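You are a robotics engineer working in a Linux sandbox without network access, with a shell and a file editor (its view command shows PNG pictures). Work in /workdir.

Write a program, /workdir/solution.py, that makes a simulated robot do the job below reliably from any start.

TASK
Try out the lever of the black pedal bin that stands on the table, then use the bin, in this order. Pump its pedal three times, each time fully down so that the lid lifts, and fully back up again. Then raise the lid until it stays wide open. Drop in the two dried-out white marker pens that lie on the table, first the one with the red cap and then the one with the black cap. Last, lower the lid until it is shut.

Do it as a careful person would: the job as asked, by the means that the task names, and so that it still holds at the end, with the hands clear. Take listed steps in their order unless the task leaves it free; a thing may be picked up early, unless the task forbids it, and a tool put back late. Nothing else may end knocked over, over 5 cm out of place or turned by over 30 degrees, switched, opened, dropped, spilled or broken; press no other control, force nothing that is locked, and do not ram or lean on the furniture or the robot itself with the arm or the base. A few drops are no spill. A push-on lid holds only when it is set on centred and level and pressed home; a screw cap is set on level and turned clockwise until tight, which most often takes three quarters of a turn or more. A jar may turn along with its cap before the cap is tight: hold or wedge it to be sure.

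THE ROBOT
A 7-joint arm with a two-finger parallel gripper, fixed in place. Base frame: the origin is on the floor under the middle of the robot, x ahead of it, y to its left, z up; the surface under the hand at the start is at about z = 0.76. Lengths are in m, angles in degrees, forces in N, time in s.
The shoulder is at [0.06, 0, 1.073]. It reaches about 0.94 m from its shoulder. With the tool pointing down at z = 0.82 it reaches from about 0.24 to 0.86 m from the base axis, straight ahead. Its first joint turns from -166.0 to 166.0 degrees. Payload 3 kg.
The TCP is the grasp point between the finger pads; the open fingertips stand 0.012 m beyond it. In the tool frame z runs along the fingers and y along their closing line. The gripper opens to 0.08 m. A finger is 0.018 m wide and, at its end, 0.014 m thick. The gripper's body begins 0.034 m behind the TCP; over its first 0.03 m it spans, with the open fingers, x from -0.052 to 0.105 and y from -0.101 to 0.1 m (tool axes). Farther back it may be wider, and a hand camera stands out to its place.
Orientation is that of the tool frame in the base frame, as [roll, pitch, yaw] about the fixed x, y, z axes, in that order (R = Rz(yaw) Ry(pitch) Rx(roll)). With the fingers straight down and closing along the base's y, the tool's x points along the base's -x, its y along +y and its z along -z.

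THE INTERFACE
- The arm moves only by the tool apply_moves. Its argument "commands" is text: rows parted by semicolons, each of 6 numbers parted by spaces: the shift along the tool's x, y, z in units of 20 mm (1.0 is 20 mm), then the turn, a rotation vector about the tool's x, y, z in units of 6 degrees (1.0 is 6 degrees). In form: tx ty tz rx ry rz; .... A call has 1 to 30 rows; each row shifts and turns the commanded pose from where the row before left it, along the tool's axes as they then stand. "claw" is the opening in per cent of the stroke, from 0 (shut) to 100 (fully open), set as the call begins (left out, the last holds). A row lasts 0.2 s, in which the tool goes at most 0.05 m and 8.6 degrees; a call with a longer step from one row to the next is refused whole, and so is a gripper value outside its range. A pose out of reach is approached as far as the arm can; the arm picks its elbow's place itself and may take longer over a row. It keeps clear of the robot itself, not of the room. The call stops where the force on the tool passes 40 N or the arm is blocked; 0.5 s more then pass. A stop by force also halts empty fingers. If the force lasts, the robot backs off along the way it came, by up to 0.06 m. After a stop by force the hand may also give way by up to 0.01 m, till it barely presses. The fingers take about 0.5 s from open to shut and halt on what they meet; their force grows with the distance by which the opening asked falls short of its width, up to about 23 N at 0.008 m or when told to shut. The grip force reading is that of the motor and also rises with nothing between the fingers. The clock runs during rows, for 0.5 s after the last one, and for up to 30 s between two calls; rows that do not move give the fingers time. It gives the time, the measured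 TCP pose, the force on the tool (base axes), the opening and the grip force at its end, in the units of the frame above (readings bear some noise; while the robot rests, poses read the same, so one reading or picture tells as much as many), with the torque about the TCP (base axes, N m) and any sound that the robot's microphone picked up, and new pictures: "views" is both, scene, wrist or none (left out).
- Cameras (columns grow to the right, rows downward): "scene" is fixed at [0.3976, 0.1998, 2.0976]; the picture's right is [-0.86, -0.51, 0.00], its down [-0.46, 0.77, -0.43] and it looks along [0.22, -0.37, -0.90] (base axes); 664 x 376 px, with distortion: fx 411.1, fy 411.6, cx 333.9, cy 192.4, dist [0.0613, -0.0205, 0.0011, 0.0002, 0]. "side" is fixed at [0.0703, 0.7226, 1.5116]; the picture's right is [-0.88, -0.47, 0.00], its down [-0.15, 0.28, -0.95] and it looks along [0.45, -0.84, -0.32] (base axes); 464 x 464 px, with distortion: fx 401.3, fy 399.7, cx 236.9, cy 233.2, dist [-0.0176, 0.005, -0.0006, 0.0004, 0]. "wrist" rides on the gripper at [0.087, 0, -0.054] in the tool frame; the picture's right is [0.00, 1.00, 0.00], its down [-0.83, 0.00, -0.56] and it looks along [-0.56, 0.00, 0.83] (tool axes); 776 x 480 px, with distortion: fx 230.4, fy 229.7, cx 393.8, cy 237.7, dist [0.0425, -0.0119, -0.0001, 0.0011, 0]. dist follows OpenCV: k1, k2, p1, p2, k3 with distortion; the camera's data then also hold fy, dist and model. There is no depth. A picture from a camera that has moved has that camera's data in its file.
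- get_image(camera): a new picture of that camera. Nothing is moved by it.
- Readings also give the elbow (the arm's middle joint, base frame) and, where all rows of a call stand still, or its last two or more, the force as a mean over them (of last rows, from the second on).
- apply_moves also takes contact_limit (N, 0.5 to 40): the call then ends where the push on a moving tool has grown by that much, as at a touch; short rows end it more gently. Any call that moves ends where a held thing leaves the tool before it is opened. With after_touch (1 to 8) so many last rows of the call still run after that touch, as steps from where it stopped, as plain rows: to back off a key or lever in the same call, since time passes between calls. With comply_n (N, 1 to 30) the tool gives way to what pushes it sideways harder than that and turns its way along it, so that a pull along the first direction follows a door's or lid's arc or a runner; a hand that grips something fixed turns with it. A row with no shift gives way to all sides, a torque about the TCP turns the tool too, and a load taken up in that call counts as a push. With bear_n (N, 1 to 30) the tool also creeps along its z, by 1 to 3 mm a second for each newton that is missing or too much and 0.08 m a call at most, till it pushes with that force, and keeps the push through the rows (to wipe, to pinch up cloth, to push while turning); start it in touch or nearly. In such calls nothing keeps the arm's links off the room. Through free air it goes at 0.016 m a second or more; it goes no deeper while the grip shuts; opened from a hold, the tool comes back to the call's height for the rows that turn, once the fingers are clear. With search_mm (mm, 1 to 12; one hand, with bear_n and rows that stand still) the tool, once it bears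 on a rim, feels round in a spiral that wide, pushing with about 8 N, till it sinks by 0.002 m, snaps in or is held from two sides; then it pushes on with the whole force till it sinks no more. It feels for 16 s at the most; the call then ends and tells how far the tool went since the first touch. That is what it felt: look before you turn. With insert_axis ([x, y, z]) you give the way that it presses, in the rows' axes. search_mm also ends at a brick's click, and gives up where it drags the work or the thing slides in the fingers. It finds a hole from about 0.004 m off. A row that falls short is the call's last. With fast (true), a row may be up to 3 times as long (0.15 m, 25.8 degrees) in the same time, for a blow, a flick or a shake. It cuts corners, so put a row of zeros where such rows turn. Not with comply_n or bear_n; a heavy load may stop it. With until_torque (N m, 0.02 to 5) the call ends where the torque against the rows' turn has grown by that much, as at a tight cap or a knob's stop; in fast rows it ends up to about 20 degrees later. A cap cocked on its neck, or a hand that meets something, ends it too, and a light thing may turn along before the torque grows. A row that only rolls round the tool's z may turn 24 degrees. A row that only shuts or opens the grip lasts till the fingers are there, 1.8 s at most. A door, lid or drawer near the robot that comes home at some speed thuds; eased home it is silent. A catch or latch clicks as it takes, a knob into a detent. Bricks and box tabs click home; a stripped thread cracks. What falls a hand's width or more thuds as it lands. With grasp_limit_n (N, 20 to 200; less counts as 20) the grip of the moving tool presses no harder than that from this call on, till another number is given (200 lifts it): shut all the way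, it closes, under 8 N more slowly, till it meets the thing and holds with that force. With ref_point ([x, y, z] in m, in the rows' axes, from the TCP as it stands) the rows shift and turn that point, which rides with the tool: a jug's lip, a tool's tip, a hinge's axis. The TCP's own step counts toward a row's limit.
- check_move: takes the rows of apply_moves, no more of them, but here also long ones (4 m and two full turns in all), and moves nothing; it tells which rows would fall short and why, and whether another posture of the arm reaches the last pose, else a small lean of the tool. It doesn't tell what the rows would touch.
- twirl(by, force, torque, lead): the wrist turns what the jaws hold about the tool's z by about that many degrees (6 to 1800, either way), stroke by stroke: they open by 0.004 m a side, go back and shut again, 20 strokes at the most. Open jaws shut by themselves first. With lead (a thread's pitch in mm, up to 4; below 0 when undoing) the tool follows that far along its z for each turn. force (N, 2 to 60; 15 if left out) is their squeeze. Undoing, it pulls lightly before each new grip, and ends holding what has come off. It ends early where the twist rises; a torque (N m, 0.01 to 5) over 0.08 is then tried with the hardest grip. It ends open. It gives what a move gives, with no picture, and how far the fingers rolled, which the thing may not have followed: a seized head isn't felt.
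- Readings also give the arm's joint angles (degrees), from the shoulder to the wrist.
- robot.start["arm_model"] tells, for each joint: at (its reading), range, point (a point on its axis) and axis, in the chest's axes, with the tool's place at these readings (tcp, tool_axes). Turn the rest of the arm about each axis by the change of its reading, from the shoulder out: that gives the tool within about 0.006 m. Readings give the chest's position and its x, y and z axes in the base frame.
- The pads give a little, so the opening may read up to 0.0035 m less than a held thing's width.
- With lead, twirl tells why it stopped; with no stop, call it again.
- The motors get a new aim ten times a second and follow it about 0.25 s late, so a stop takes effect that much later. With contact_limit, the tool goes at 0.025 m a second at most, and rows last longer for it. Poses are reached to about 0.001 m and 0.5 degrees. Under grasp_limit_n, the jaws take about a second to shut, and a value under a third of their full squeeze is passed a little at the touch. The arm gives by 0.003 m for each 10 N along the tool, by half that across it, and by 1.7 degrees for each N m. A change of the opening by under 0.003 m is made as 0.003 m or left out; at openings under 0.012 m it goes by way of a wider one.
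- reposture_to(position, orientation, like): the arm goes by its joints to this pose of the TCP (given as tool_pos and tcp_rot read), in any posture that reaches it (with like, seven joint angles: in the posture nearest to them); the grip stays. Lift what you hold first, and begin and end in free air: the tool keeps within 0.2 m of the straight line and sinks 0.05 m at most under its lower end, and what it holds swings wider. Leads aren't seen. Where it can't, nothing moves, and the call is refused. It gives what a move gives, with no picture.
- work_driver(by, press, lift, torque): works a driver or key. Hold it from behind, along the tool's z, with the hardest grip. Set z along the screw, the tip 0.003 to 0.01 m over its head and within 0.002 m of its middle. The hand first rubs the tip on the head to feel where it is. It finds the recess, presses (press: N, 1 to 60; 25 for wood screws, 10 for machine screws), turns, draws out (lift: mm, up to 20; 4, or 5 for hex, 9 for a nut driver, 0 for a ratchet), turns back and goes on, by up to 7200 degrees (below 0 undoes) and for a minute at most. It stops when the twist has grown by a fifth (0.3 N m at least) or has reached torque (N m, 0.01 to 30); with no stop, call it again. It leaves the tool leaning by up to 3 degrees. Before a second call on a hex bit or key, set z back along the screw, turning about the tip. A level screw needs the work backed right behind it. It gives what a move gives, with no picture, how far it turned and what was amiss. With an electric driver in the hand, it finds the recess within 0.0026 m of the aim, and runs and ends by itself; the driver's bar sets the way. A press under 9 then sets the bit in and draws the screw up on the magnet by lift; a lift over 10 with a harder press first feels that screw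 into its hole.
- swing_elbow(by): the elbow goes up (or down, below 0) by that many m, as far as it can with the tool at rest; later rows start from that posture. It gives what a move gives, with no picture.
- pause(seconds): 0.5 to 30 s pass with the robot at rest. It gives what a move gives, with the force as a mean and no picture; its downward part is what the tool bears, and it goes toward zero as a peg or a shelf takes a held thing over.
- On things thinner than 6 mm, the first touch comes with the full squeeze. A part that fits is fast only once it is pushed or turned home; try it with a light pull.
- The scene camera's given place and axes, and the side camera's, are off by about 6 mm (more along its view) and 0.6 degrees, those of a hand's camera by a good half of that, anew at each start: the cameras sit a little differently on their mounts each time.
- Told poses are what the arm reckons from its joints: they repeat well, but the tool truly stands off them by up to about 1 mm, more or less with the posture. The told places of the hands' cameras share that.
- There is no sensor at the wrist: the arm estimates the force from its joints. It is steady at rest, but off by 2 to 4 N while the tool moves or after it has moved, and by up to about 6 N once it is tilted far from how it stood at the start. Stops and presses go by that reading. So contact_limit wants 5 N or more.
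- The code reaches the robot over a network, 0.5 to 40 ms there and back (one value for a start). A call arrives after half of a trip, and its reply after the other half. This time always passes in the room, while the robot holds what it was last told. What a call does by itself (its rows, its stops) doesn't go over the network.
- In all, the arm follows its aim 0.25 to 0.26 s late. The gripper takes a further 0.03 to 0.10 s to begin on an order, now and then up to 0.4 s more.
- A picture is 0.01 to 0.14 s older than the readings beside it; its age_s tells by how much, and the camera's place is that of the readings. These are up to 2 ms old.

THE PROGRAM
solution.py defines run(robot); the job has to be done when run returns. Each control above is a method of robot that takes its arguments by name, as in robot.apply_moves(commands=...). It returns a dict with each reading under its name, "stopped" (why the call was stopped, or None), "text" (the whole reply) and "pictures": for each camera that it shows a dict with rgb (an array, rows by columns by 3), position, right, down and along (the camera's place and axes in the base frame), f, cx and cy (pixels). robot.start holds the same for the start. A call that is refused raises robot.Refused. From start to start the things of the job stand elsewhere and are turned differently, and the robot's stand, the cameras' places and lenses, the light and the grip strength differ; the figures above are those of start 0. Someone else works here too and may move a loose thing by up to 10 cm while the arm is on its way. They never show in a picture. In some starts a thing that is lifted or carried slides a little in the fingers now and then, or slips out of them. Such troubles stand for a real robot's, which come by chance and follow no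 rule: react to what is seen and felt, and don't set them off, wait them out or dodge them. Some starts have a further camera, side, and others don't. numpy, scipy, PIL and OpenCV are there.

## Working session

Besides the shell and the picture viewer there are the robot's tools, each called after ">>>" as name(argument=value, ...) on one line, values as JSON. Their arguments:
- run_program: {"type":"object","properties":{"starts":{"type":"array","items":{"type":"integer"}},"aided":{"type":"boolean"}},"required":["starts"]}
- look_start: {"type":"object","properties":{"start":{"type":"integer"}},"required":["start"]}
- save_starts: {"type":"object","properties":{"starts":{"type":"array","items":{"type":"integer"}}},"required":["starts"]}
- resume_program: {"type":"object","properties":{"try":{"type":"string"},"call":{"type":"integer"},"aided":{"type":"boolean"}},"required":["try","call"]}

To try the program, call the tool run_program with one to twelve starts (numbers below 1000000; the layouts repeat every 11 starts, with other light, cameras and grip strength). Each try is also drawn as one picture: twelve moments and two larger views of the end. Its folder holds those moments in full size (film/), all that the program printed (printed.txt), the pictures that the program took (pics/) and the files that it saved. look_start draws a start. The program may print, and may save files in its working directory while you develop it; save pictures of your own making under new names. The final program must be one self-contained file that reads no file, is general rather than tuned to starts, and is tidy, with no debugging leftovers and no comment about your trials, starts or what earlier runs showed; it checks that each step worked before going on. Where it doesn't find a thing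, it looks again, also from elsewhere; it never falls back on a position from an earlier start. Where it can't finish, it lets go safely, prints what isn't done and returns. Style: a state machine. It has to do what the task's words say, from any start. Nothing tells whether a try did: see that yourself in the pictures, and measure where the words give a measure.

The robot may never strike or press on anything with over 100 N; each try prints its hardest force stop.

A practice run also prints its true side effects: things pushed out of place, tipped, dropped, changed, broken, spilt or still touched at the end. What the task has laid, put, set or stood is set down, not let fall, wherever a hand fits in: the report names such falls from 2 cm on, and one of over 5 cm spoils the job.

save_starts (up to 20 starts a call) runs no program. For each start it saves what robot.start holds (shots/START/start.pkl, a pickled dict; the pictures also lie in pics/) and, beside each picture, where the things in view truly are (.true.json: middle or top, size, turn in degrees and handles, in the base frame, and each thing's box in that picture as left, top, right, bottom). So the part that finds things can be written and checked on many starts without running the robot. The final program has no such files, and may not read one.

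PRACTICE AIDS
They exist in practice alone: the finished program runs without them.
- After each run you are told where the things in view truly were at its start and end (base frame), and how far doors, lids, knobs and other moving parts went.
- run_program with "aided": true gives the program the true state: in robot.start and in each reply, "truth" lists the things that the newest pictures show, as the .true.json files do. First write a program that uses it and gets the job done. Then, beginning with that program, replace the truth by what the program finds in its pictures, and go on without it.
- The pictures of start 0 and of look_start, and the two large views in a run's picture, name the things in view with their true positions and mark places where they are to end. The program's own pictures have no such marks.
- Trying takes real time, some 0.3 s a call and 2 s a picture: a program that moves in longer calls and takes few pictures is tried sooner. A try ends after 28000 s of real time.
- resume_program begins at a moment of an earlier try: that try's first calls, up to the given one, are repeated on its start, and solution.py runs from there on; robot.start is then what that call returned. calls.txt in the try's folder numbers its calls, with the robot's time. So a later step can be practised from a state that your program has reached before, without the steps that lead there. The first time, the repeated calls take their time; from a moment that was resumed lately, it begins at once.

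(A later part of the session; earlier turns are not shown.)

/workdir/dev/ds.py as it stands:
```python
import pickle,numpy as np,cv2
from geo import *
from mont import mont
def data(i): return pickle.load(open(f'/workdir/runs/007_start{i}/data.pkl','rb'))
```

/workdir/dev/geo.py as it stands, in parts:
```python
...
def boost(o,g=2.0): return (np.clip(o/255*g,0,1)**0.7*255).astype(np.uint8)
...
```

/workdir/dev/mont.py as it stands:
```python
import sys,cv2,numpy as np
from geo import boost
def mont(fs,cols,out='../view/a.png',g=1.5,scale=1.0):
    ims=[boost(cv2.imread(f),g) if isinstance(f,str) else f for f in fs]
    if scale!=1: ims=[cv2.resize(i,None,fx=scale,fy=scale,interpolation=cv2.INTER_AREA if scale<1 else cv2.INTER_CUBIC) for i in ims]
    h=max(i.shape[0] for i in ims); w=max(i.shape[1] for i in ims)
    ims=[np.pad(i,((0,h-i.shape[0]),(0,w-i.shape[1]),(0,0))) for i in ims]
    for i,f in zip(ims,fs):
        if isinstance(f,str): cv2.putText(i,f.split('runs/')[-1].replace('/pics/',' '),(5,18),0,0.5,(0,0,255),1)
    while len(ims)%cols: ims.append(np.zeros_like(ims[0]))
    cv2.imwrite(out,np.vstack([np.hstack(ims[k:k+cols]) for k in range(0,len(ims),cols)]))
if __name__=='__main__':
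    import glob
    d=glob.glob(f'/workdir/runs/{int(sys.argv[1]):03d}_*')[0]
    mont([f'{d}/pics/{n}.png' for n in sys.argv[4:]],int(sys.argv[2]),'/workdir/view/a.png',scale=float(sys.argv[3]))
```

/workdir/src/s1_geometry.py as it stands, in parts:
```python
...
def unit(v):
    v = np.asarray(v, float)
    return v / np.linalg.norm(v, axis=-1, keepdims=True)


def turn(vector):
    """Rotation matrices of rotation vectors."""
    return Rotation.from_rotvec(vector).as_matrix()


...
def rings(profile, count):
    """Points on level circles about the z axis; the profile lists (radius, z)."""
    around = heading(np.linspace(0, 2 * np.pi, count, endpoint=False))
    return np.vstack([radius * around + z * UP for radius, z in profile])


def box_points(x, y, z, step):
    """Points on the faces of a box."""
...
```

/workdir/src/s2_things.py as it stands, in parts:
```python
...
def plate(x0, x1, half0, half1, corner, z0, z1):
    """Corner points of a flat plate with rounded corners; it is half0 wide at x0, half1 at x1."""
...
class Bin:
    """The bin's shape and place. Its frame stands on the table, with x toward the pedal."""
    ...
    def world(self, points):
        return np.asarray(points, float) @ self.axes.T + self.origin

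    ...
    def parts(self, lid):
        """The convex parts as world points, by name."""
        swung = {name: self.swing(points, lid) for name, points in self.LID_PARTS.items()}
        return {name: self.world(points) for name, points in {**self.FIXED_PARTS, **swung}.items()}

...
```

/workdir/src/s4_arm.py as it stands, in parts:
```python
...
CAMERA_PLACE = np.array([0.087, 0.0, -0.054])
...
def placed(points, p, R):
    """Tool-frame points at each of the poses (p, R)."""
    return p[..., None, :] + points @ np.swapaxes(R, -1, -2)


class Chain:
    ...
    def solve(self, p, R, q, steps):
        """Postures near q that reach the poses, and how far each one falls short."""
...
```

View /workdir/view/a.png

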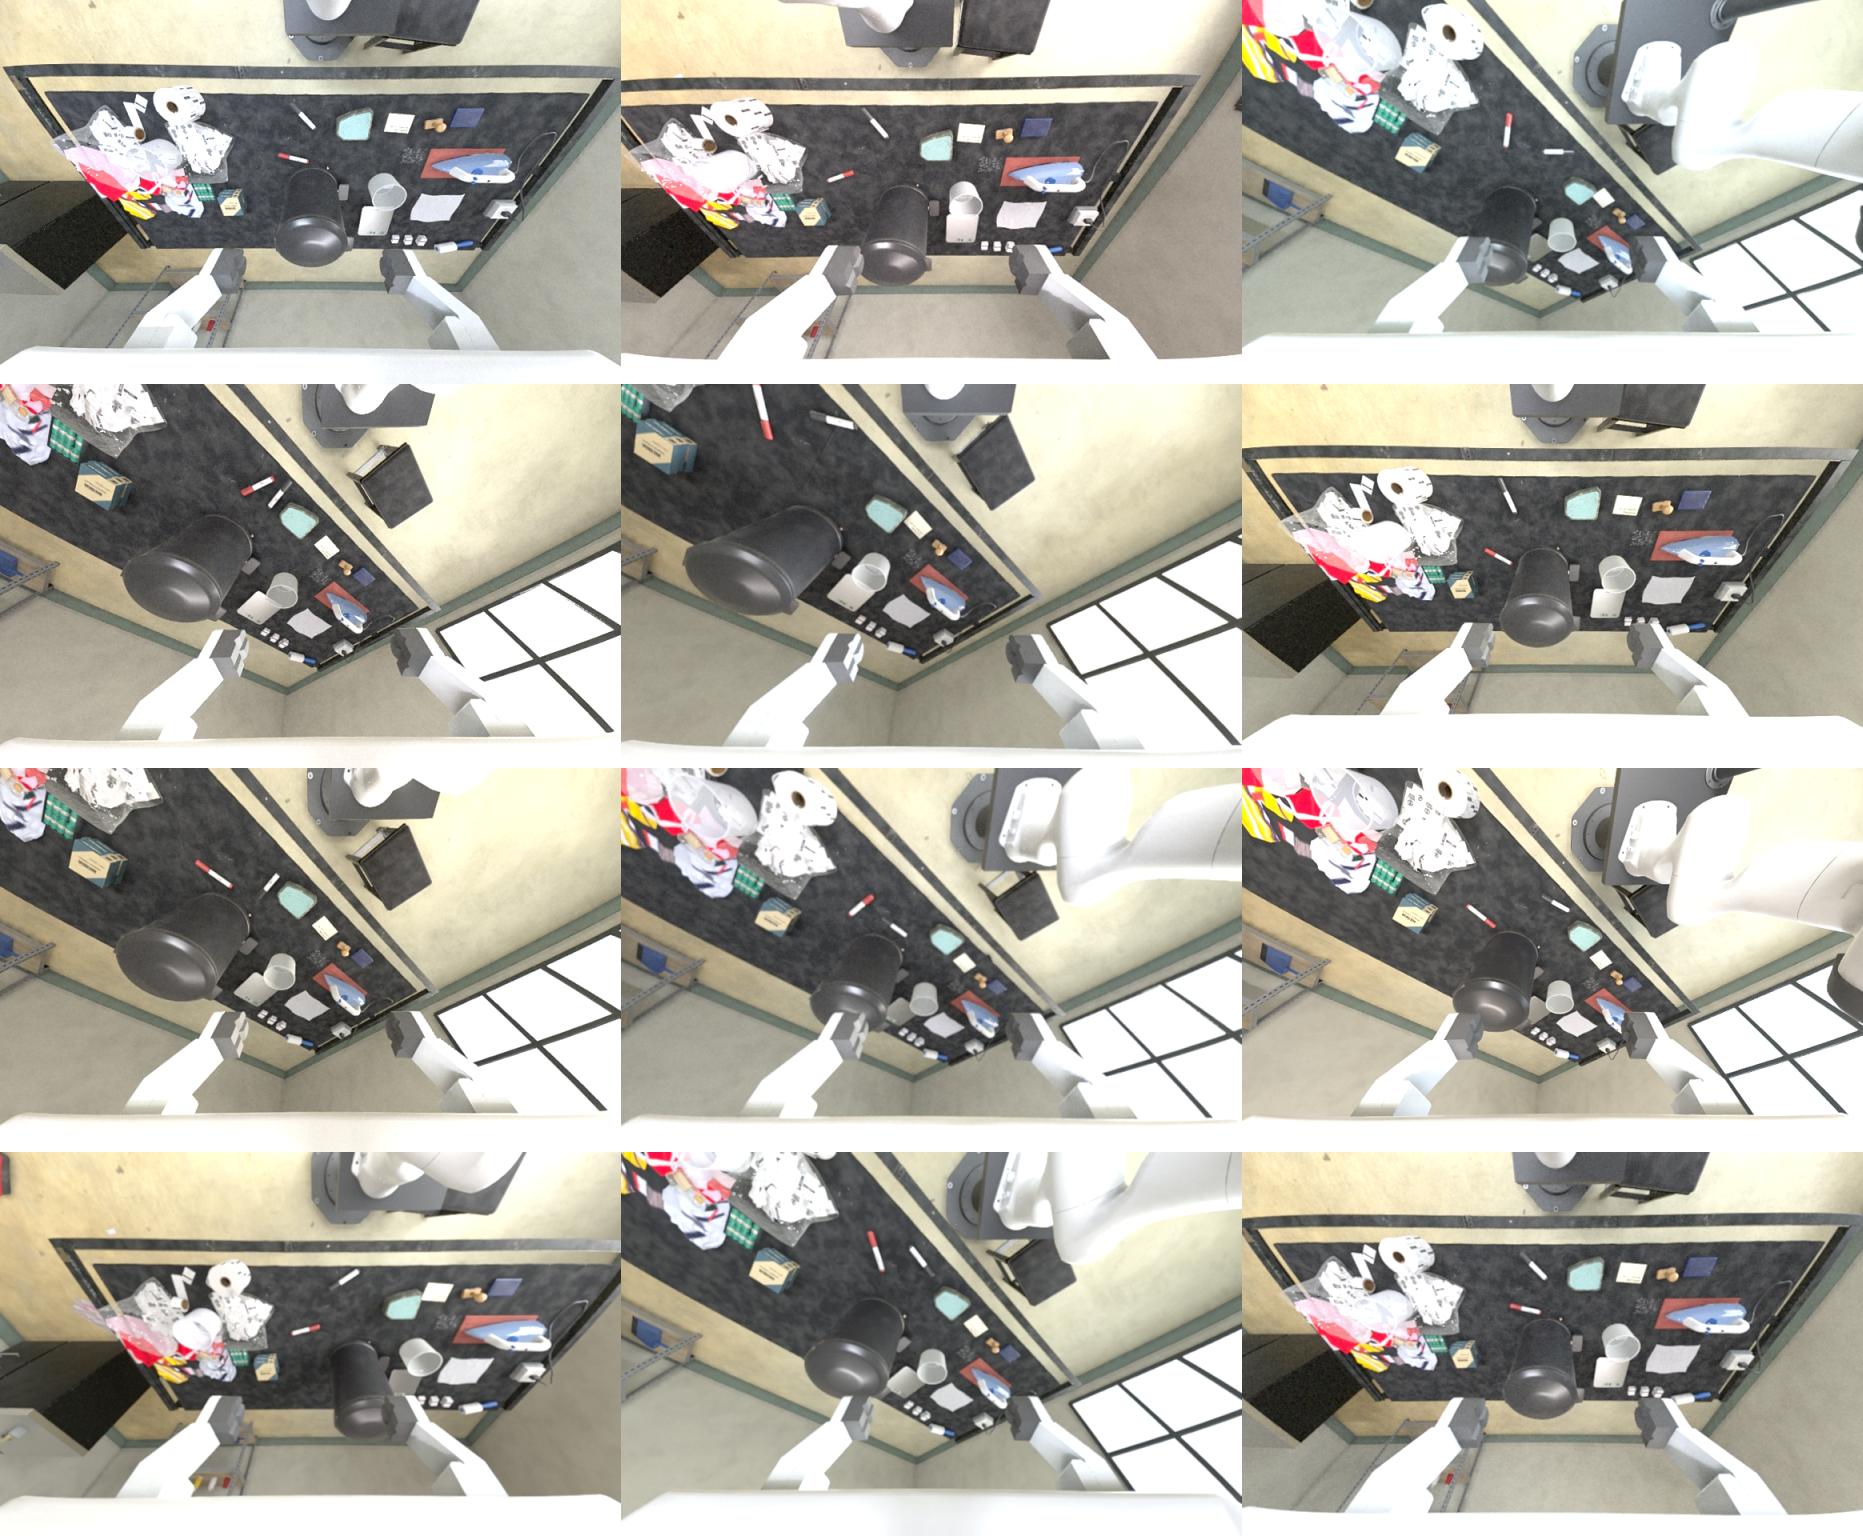

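View /workdir/view/b.png

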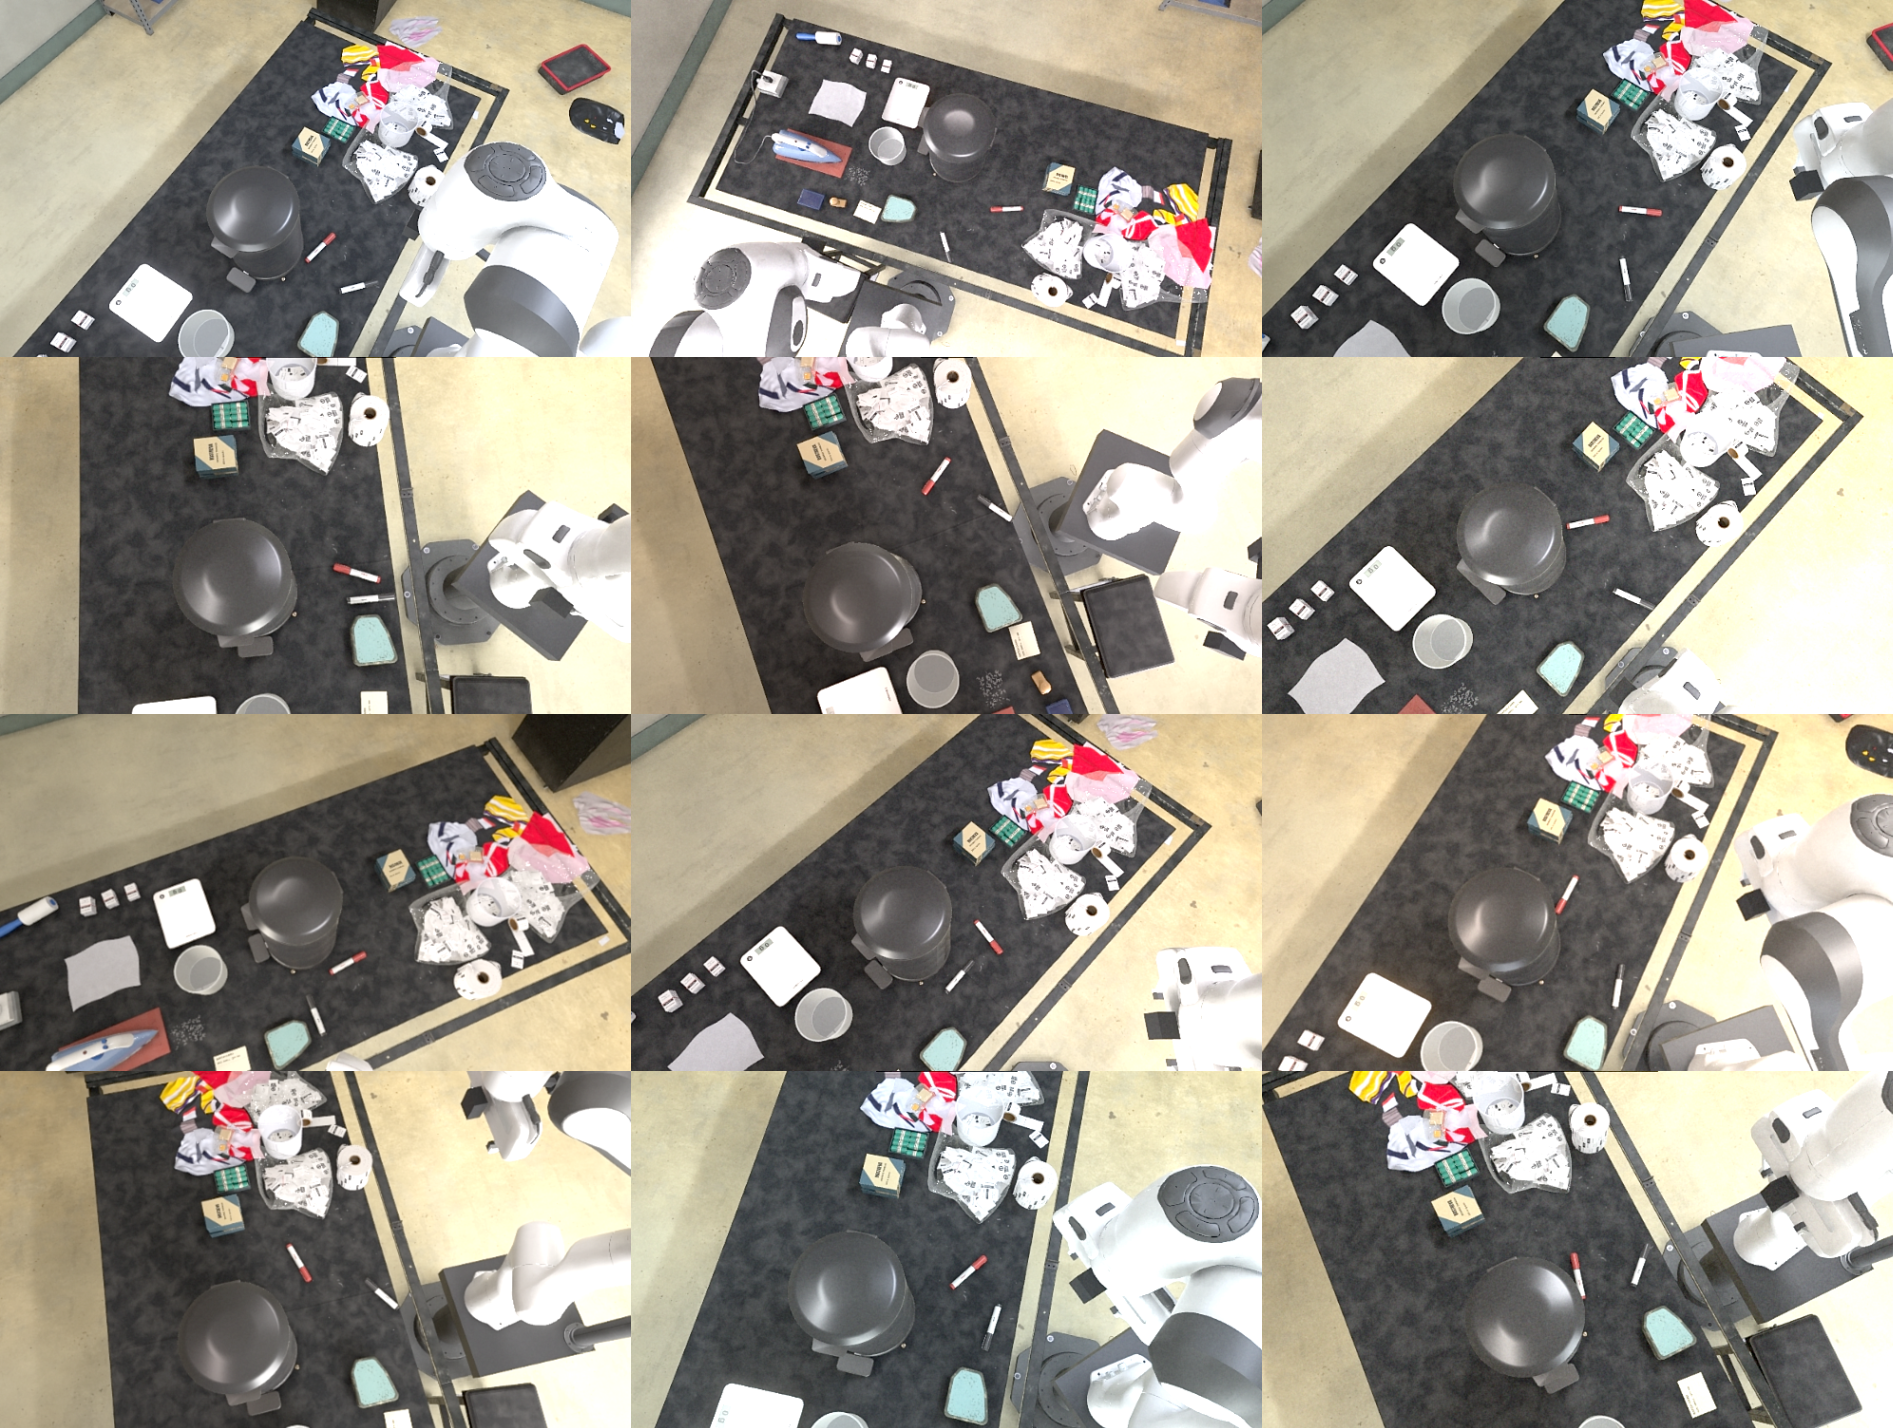

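```bash
cd /workdir/dev && python3 -c "
from ds import *
d=data(0)
def crop(v,x0,y0,x1,y1,s): return cv2.resize(boost(v['rgb'][y0:y1,x0:x1,::-1],2.5),None,fx=s,fy=s,interpolation=cv2.INTER_CUBIC)
a=crop(d['views'][5],310,60,480,280,4); b=crop(d['views'][0],330,225,510,445,4); c=crop(d['views'][3],260,150,490,370,4); e=crop(d['views'][2],230,150,430,370,4)
mont([a,b,c,e],2)
"
```

```text
(no output)
```

View /workdir/view/a.png

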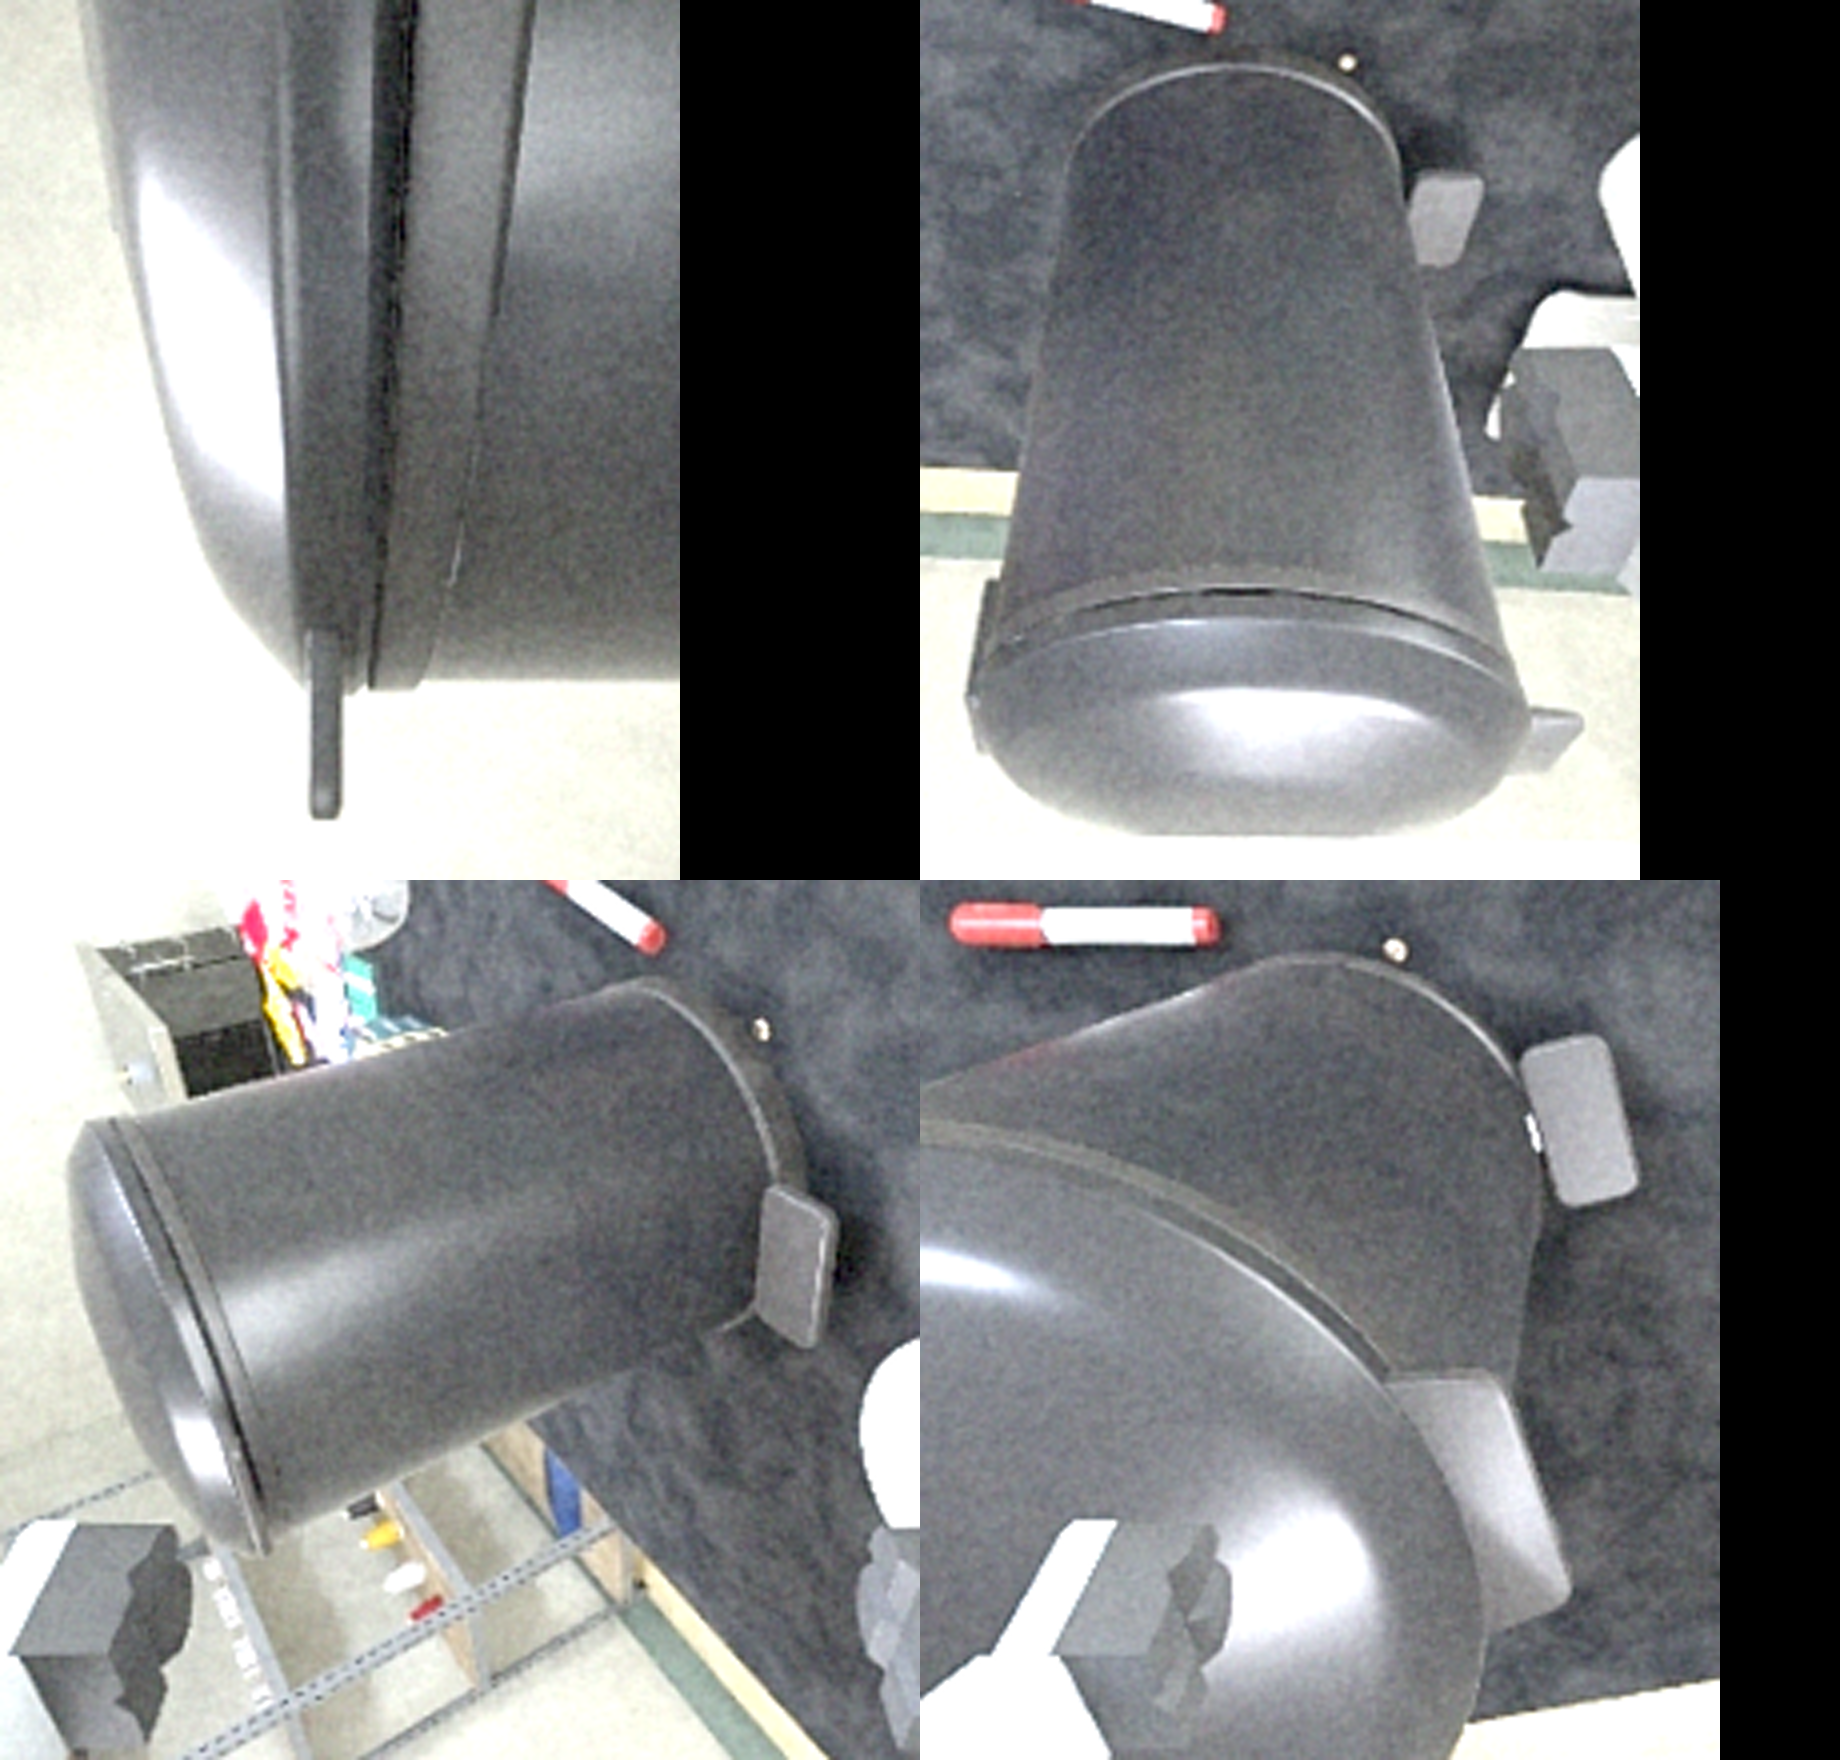

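```bash
cd /workdir && cat > src/s3_vision.py <<'E'
# ----------------------------------------------------------------------------------------------
# Seeing: pictures, and the bin in them
# ----------------------------------------------------------------------------------------------

class View:
    """A picture and its camera. The mount is the camera's own shift and turn off its told place."""

    def __init__(self, picture, mount):
        self.rgb = np.ascontiguousarray(picture["rgb"]).astype(np.float32)
        self.grey = cv2.GaussianBlur(self.rgb.mean(2), (0, 0), 0.7)
        self.clear = np.ones(self.grey.shape, np.float32)
        self.told_place = np.array(picture["position"])
        self.told_axes = np.array([picture[name] for name in ("right", "down", "along")]).T
        self.focal = np.array([picture["f"], picture.get("fy", picture["f"])])
        self.centre = np.array([picture["cx"], picture["cy"]])
        self.dist = np.array(picture.get("dist", np.zeros(5)))
        self.mount = mount

    @property
    def place(self):
        return self.told_place + self.told_axes @ self.mount[:3]

    def ahead(self, points):
        """Points in the camera's axes."""
        return (points - self.place) @ self.told_axes @ turn(self.mount[3:])

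    def project(self, points):
        """The pixels of points; those behind the camera fall far outside the picture."""
        ahead = self.ahead(points)
        x, y = np.moveaxis(ahead[..., :2] / np.maximum(ahead[..., 2:], 1e-3), -1, 0)
        k1, k2, p1, p2, k3 = self.dist
        r2 = np.minimum(x * x + y * y, 4.0)
        gain = 1 + r2 * (k1 + r2 * (k2 + r2 * k3))
        bent = np.stack([x * gain + 2 * p1 * x * y + p2 * (r2 + 2 * x * x),
                         y * gain + 2 * p2 * x * y + p1 * (r2 + 2 * y * y)], -1)
        return np.where(ahead[..., 2:] > 1e-3, bent * self.focal + self.centre, -1e4)

    @staticmethod
    def sample(image, pixels):
        """An image's values at the pixels; zero outside it."""
        flat = pixels.reshape(-1, 2).astype(np.float32)
        grid = np.pad(flat, ((0, -len(flat) % 512 or 512), (0, 0))).reshape(-1, 512, 2)
        values = cv2.remap(image, grid, None, cv2.INTER_LINEAR).reshape(-1, *image.shape[2:])
        return values[:len(flat)].reshape(pixels.shape[:-1] + image.shape[2:])

    def sees(self, pixels):
        return self.sample(self.clear, pixels) > 0.99

    def hide(self, points):
        """Mark the part of the picture that a convex thing covers."""
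        pixels = self.project(points[self.ahead(points)[:, 2] > 0.005])
        if len(pixels) > 2:
            cv2.fillConvexPoly(self.clear, cv2.convexHull(pixels.astype(np.int32)), 0)

    def across(self, points, tangents):
        """The pixels of points on an edge, and the unit vectors along and across it there."""
        pixels = self.project(points)
        along = unit(self.project(points + 1e-3 * tangents) - pixels + 1e-9)
        return pixels, along, along[..., ::-1] * [1, -1]

    def outline(self, parts, spacing=6):
        """Points where convex parts stand against the background, their tangents and parts."""
        hulls = {}
        for name, points in parts.items():
            ahead = self.ahead(points)
            keep = ahead[:, 2] > 0.01
            if keep.sum() > 2:
                flat = (ahead[keep, :2] / ahead[keep, 2:] * self.focal).astype(np.float32)
                order = cv2.convexHull(flat, returnPoints=False)[:, 0]
                order = np.r_[order, order[0]]
                hulls[name] = points[keep][order], flat[order], ahead[keep, 2][order]
        found = [(np.zeros((0, 3)), np.zeros((0, 3)), np.zeros(0, str))]
        for name, (corners, flat, depth) in hulls.items():
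            way = np.r_[0, np.cumsum(np.linalg.norm(np.diff(flat, axis=0), axis=1))]
            at = np.arange(0, way[-1], spacing)
            k = np.searchsorted(way, at, "right") - 1
            share = ((at - way[k]) / (way[k + 1] - way[k]))[:, None]
            spots = flat[k] + share * (flat[k + 1] - flat[k])
            share = share / (share + (1 - share) * (depth[k + 1] / depth[k])[:, None])
            points = corners[k] + share * (corners[k + 1] - corners[k])
            keep = self.sees(self.project(points))
            for other, (_, ring, _) in hulls.items():
                if other != name:
                    side, to = np.diff(ring, axis=0), spots[:, None] - ring[:-1]
                    keep &= (side[:, 0] * to[..., 1] - side[:, 1] * to[..., 0]).min(1) < 0
            found.append((points[keep], unit(corners[k + 1] - corners[k])[keep],
                          np.full(keep.sum(), name)))
        return tuple(np.concatenate(column) for column in zip(*found))

    def snap(self, points, tangents, reach):
        """The picture's edges within reach of an outline: pixels, normals and strengths (0..1)."""
        pixels, along, across = self.across(points, tangents)
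        offsets = np.arange(-reach - 1, reach + 1.1, 0.5)
        strip = (pixels[:, None, None] + offsets[:, None, None] * across[:, None, None]
                 + np.arange(-3, 4)[:, None] * along[:, None, None])
        profile = self.sample(self.grey, strip).mean(2)
        slope = np.abs(profile[:, 2:] - profile[:, :-2])
        before, slope, after, offsets = slope[:, :-2], slope[:, 1:-1], slope[:, 2:], offsets[2:-2]
        strength = slope / (slope + 1 + 0.05 * profile[:, 2:-2]) * (slope >= np.maximum(before, after))
        best = np.arange(len(pixels)), (strength * np.exp(-(offsets / reach) ** 2)).argmax(1)
        bend = np.minimum(before[best] - 2 * slope[best] + after[best], -1e-6)
        offset = offsets[best[1]] + np.clip(0.25 * (before[best] - after[best]) / bend, -0.25, 0.25)
        strength = strength[best] * self.sees(strip[:, [0, -1], 3]).all(1)
        return pixels + offset[:, None] * across, across, strength
E
cat > dev/lib.py <<'E'
import sys,glob
_src=''.join(open(f).read() for f in sorted(glob.glob('/workdir/src/s[0-9]*.py')))
exec(compile(_src,'/tmp/all.py','exec'))
open('/tmp/all.py','w').write(_src)
from ds import *
def tbin(t):
    b=[o for o in t if o['name']=='pedal bin'][0]
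    return Bin(b['centre'][0],b['centre'][1],np.radians(b['yaw']-90))
FINGER=np.vstack([box_points((-0.012,0.012),(-0.002,0.017),(-0.008,0.014),1),box_points((-0.014,0.014),(0.0,0.031),(-0.036,-0.03),1)])
def wview(pic,mount,opening=0.08):
    v=View(pic,mount)
    R=v.told_axes@np.array([[0,1,0],[-0.83,0,-0.56],[-0.56,0,0.83]])/1.0012; p=v.told_place-R@CAMERA_PLACE
    for s in (1,-1): v.hide(placed((FINGER+[0,opening/2,0])*[1,s,1],p,R))
    v.hide(placed(box_points((-0.021,0.024),(-0.11,0.11),(-0.075,-0.031),0.01),p,R))
    return v
def draw(v,parts=None,g=2.0,s=1):
    im=boost(v.rgb[...,::-1],g).copy(); im[v.clear<0.5]//=2
    if s!=1: im=cv2.resize(im,None,fx=s,fy=s,interpolation=cv2.INTER_CUBIC)
    if parts:
        P,T,N=v.outline(parts)
        for x,y in (v.project(P)+0.5)*s-0.5: cv2.circle(im,(int(round(x)),int(round(y))),1 if s>1 else 0,(0,255,0),-1)
    return im
E
cd dev && python3 -c "
from lib import *
d=data(1); B=tbin(d['truth']); m=np.zeros(6)
V=[wview(p,m,0.036 if k==5 else 0.08) for k,p in enumerate(d['views'])]
mont([draw(v,B.parts(0)) for v in V],2)
"
```

```text
(no output)
```

View /workdir/view/a.png

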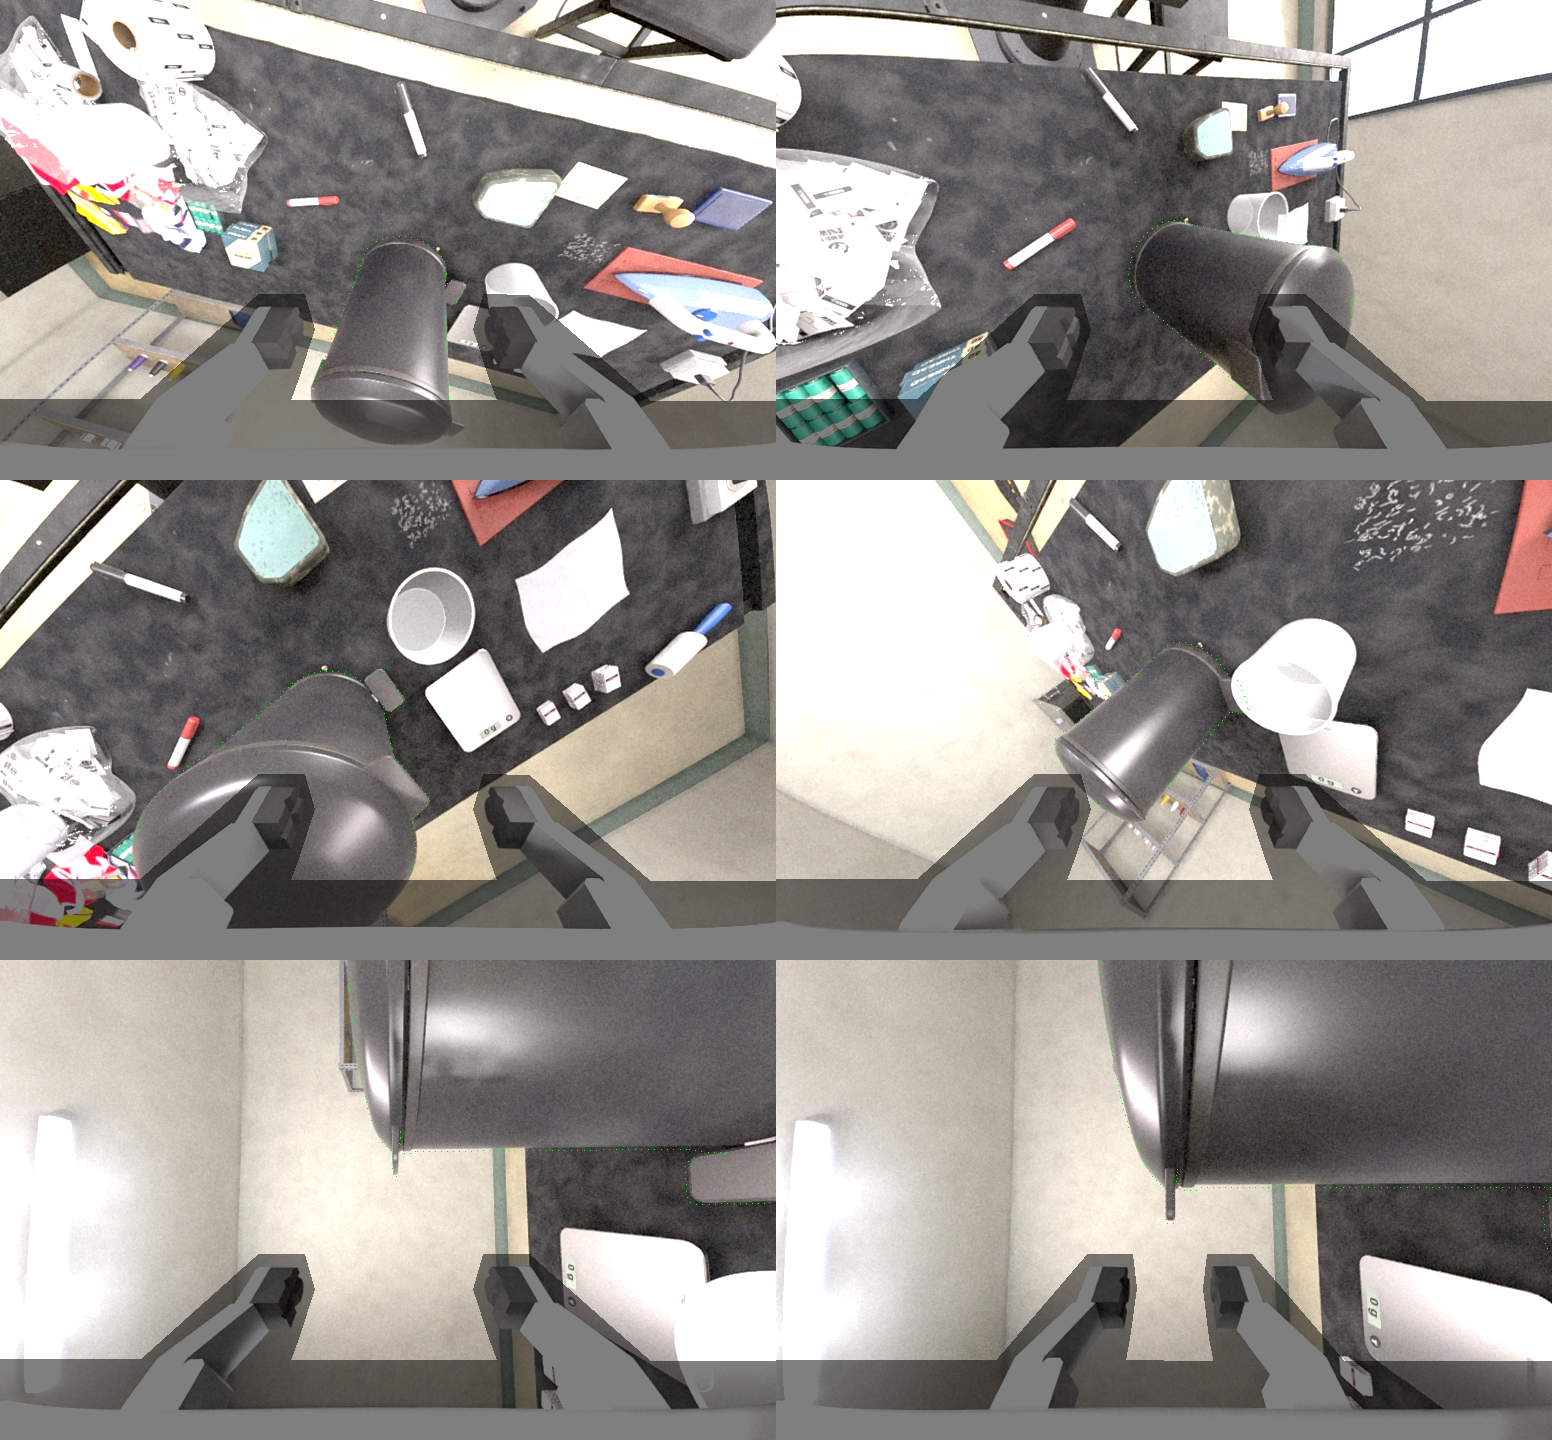

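```bash
cd /workdir/dev && cat > calib.py <<'E'
from lib import *
from scipy.interpolate import PchipInterpolator
T0=dict(foot_r=.127,foot_z=.022,wall_r0=.1235,wall_r1=.1235,band_r=.126,band_z0=.333,band_z1=.346,px0=.128,px1=.175,ph=.045,pz0=.035,pz1=.044,pc=.008,
  lid_r=.125,lid_z0=.349,lid_z1=.356,l1=.366,l2=.373,l3=.378,l4=.386,l5=.389,tx1=.147,th0=.038,th1=.038,tz0=.351,tz1=.355,tc=.004)
names=list(T0)
def parts(t,B):
    t=dict(zip(names,t))
    P={"foot": rings([(t['foot_r'], 0.0), (t['foot_r'], t['foot_z'])], 48),
       "wall": rings([(t['wall_r0'], 0.022), (t['wall_r1'], 0.335)], 72),
       "band": rings([(t['band_r'], t['band_z0']), (t['band_r'], t['band_z1'])], 72),
       "pedal": plate(t['px0'], t['px1'], t['ph'], t['ph'], t['pc'], t['pz0'], t['pz1']),
       "lid": rings([(t['lid_r'], t['lid_z0']), (t['lid_r'], t['lid_z1']), (0.115, t['l1']), (0.103,t['l2']), (0.085, t['l3']),(0.05, t['l4']), (0.02, t['l5'])], 72),
       "tab": plate(0.11, t['tx1'], t['th0'], t['th1'], t['tc'], t['tz0'], t['tz1'])}
    return {k:B.world(v) for k,v in P.items()}
def flat(v,P):
    a=v.ahead(P); a=a[a[:,2]>0.01]; return a[:,:2]/a[:,2:]*v.focal
def undist(v,px):
    K=np.array([[v.focal[0],0,v.centre[0]],[0,v.focal[1],v.centre[1]],[0,0,1]])
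    return cv2.undistortPointsIter(px.reshape(-1,1,2),K,v.dist,None,None,(3,30,1e-8)).reshape(-1,2)*v.focal
def resid(v,Pa,E,N):
    r=np.zeros(len(E))
    for n in set(N):
        f=flat(v,Pa[n]); h=f[cv2.convexHull(f.astype(np.float32),returnPoints=False)[:,0]]
        s=unit(np.roll(h,-1,0)-h); to=E[N==n][:,None]-h
        r[N==n]=-(s[:,0]*to[...,1]-s[:,1]*to[...,0]).min(1)
    return r
S=[]
for i in range(12):
    d=data(i); m=np.zeros(6); B=tbin(d['truth'])
    S.append(dict(B=B,m=m,dp=np.zeros(3),V=[wview(p,m,0.036 if k==5 else 0.08) for k,p in enumerate(d['views'])]))
t=np.array(list(T0.values())); t0=t.copy(); nt=len(t)
def mk(s,dp): B=s['B']; return Bin(B.origin[0]+dp[0],B.origin[1]+dp[1],B.yaw+dp[2])
for it,reach in enumerate((8,6,4,3,3,2,2,2)):
    n=nt+9*12; H=np.zeros((n,n)); g=np.zeros(n); allr={}
    for si,s in enumerate(S):
        B=mk(s,s['dp']); Pa=parts(t,B); Pd=[parts(t+1e-4*np.eye(nt)[k],B) for k in range(nt)]+[parts(t,mk(s,s['dp']+1e-4*np.eye(3)[k])) for k in range(3)]
        idx=np.r_[np.arange(nt),nt+9*si+np.arange(9)]
        for v in s['V']:
            P,T,N=v.outline(Pa,3); E,nn,w=v.snap(P,T,reach); E=undist(v,E)
            r=resid(v,Pa,E,N); J=[(resid(v,p,E,N)-r)/1e-4 for p in Pd]
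            for k in range(6):
                s['m'][k]+=1e-4; J.append((resid(v,Pa,E,N)-r)/1e-4); s['m'][k]-=1e-4
            J=np.array(J).T; w=w**2/(1+(r/(reach/4))**2)**2
            H[np.ix_(idx,idx)]+=J.T@(J*w[:,None]); g[idx]+=J.T@(w*r)
            for k in set(N): allr.setdefault(k,[]).extend(r[N==k])
    sig=np.r_[np.full(nt,0.002 if it>1 else 1e-5),np.tile([4e-4,4e-4,0.003,.003,.003,.003,.006,.006,.006],12)]/2
    cur=np.r_[t-t0,np.concatenate([np.r_[s['dp'],s['m']] for s in S])]
    dx=-np.linalg.solve(H+np.diag(1/sig**2),g+cur/sig**2)
    t+=dx[:nt]
    for si,s in enumerate(S): s['dp']+=dx[nt+9*si:][:3]; s['m']+=dx[nt+9*si+3:][:6]
    print(it,{str(k):(len(v),round(np.median(v),2),round(np.median(np.abs(v)),2)) for k,v in allr.items()})
print({k:round(v,4) for k,v in zip(names,t)})
for s in S: print((s['dp']*[1e3,1e3,57.3]).round(1),(s['m'][:3]*1e3).round(1),np.degrees(s['m'][3:]).round(2))
pickle.dump([s['m'] for s in S],open('mounts.pkl','wb'))
s=S[1]; mont([draw(v,parts(t,mk(s,s['dp'])),s=3)[y*3:y*3+780,x*3:x*3+900] for v,(x,y) in zip([s['V'][k] for k in (0,2,4,5)],[(250,200),(180,150),(300,0),(300,30)])],2)
E
time python3 calib.py
```

```text
0 {'foot': (2138, np.float64(-1.28), np.float64(1.64)), 'band': (822, np.float64(-1.09), np.float64(1.81)), 'pedal': (1781, np.float64(-0.35), np.float64(1.52)), 'wall': (5411, np.float64(-1.26), np.float64(1.95)), 'tab': (1001, np.float64(-0.91), np.float64(1.76)), 'lid': (3293, np.float64(-0.32), np.float64(1.75))}
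1 {'wall': (5403, np.float64(-0.89), np.float64(1.35)), 'foot': (2134, np.float64(-0.94), np.float64(1.25)), 'band': (828, np.float64(-0.9), np.float64(1.51)), 'lid': (3303, np.float64(-0.11), np.float64(1.19)), 'pedal': (1782, np.float64(0.02), np.float64(0.86)), 'tab': (1003, np.float64(-0.66), np.float64(1.37))}
2 {'wall': (5397, np.float64(-0.68), np.float64(0.97)), 'foot': (2136, np.float64(-0.64), np.float64(0.99)), 'band': (840, np.float64(-0.62), np.float64(1.26)), 'lid': (3314, np.float64(-0.08), np.float64(0.92)), 'pedal': (1785, np.float64(-0.06), np.float64(0.82)), 'tab': (997, np.float64(-0.36), np.float64(0.98))}
3 {'wall': (5427, np.float64(-0.36), np.float64(0.58)), 'foot': (2141, np.float64(-0.46), np.float64(0.82)), 'band': (825, np.float64(-0.46), np.float64(1.15)), 'lid': (3317, np.float64(-0.02), np.float64(0.78)), 'pedal': (1814, np.float64(-0.07), np.float64(0.57)), 'tab': (965, np.float64(-0.18), np.float64(0.77))}
4 {'wall': (5429, np.float64(-0.18), np.float64(0.49)), 'foot': (2132, np.float64(-0.41), np.float64(0.76)), 'band': (802, np.float64(-0.53), np.float64(1.16)), 'lid': (3319, np.float64(-0.0), np.float64(0.69)), 'pedal': (1818, np.float64(-0.05), np.float64(0.47)), 'tab': (956, np.float64(-0.14), np.float64(0.67))}
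5 {'wall': (5438, np.float64(-0.09), np.float64(0.41)), 'foot': (2126, np.float64(-0.35), np.float64(0.7)), 'band': (767, np.float64(-0.57), np.float64(1.11)), 'lid': (3328, np.float64(0.0), np.float64(0.59)), 'pedal': (1838, np.float64(-0.07), np.float64(0.43)), 'tab': (948, np.float64(-0.08), np.float64(0.58))}
6 {'wall': (5441, np.float64(-0.07), np.float64(0.4)), 'foot': (2128, np.float64(-0.35), np.float64(0.69)), 'band': (738, np.float64(-0.63), np.float64(1.09)), 'lid': (3333, np.float64(0.01), np.float64(0.57)), 'pedal': (1843, np.float64(-0.07), np.float64(0.44)), 'tab': (947, np.float64(-0.1), np.float64(0.54))}
7 {'wall': (5439, np.float64(-0.06), np.float64(0.39)), 'foot': (2132, np.float64(-0.34), np.float64(0.69)), 'band': (727, np.float64(-0.67), np.float64(1.1)), 'lid': (3343, np.float64(0.02), np.float64(0.53)), 'pedal': (1842, np.float64(-0.06), np.float64(0.42)), 'tab': (940, np.float64(-0.1), np.float64(0.5))}
{'foot_r': np.float64(0.1251), 'foot_z': np.float64(0.0222), 'wall_r0': np.float64(0.1223), 'wall_r1': np.float64(0.1222), 'band_r': np.float64(0.125), 'band_z0': np.float64(0.3331), 'band_z1': np.float64(0.3456), 'px0': np.float64(0.1277), 'px1': np.float64(0.175), 'ph': np.float64(0.0455), 'pz0': np.float64(0.0364), 'pz1': np.float64(0.0432), 'pc': np.float64(0.0089), 'lid_r': np.float64(0.1249), 'lid_z0': np.float64(0.3484), 'lid_z1': np.float64(0.3556), 'l1': np.float64(0.3655), 'l2': np.float64(0.3729), 'l3': np.float64(0.3777), 'l4': np.float64(0.3866), 'l5': np.float64(0.3884), 'tx1': np.float64(0.1455), 'th0': np.float64(0.0378), 'th1': np.float64(0.0375), 'tz0': np.float64(0.3504), 'tz1': np.float64(0.3548), 'tc': np.float64(0.0041)}
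[0.1 0.  0. ] [ 1.8 -1.9 -4.2] [ 0.13 -0.04 -0.08]
[-0.   0.1  0. ] [0.5 0.8 2.1] [ 0.07 -0.12  0.27]
[0. 0. 0.] [-0.7  1.1 -2. ] [-0.13  0.05  0.03]
[-0.1 -0.2  0. ] [-1.3  1.  -0.1] [-0.07  0.04  0.55]
[0.1 0.3 0. ] [ 1.2 -2.1  2. ] [-0.35  0.05 -0.37]
[ 0. -0.  0.] [-1.8  2.  -3.6] [-0.    0.28 -0.16]
[-0.1 -0.1 -0. ] [-1.   1.2 -1.7] [-0.28  0.23  0.11]
[-0. -0.  0.] [ 1.1  0.6 -0.2] [-0.23 -0.13  0.04]
[-0.  -0.2 -0. ] [-0.2  0.2 -1.6] [-0.02  0.37  0.21]
[-0.1  0.3 -0. ] [ 0.9 -1.5 -1.7] [-0.33  0.25  0.  ]
[0.1 0.1 0. ] [-1.2 -2.8 -1.4] [-0.02 -0.05 -0.09]
[ 0.1 -0.2  0. ] [-1.1  1.   2.9] [ 0.17 -0.14  0.11]
real	0m20.314s
user	0m19.237s
sys	0m0.996s
```

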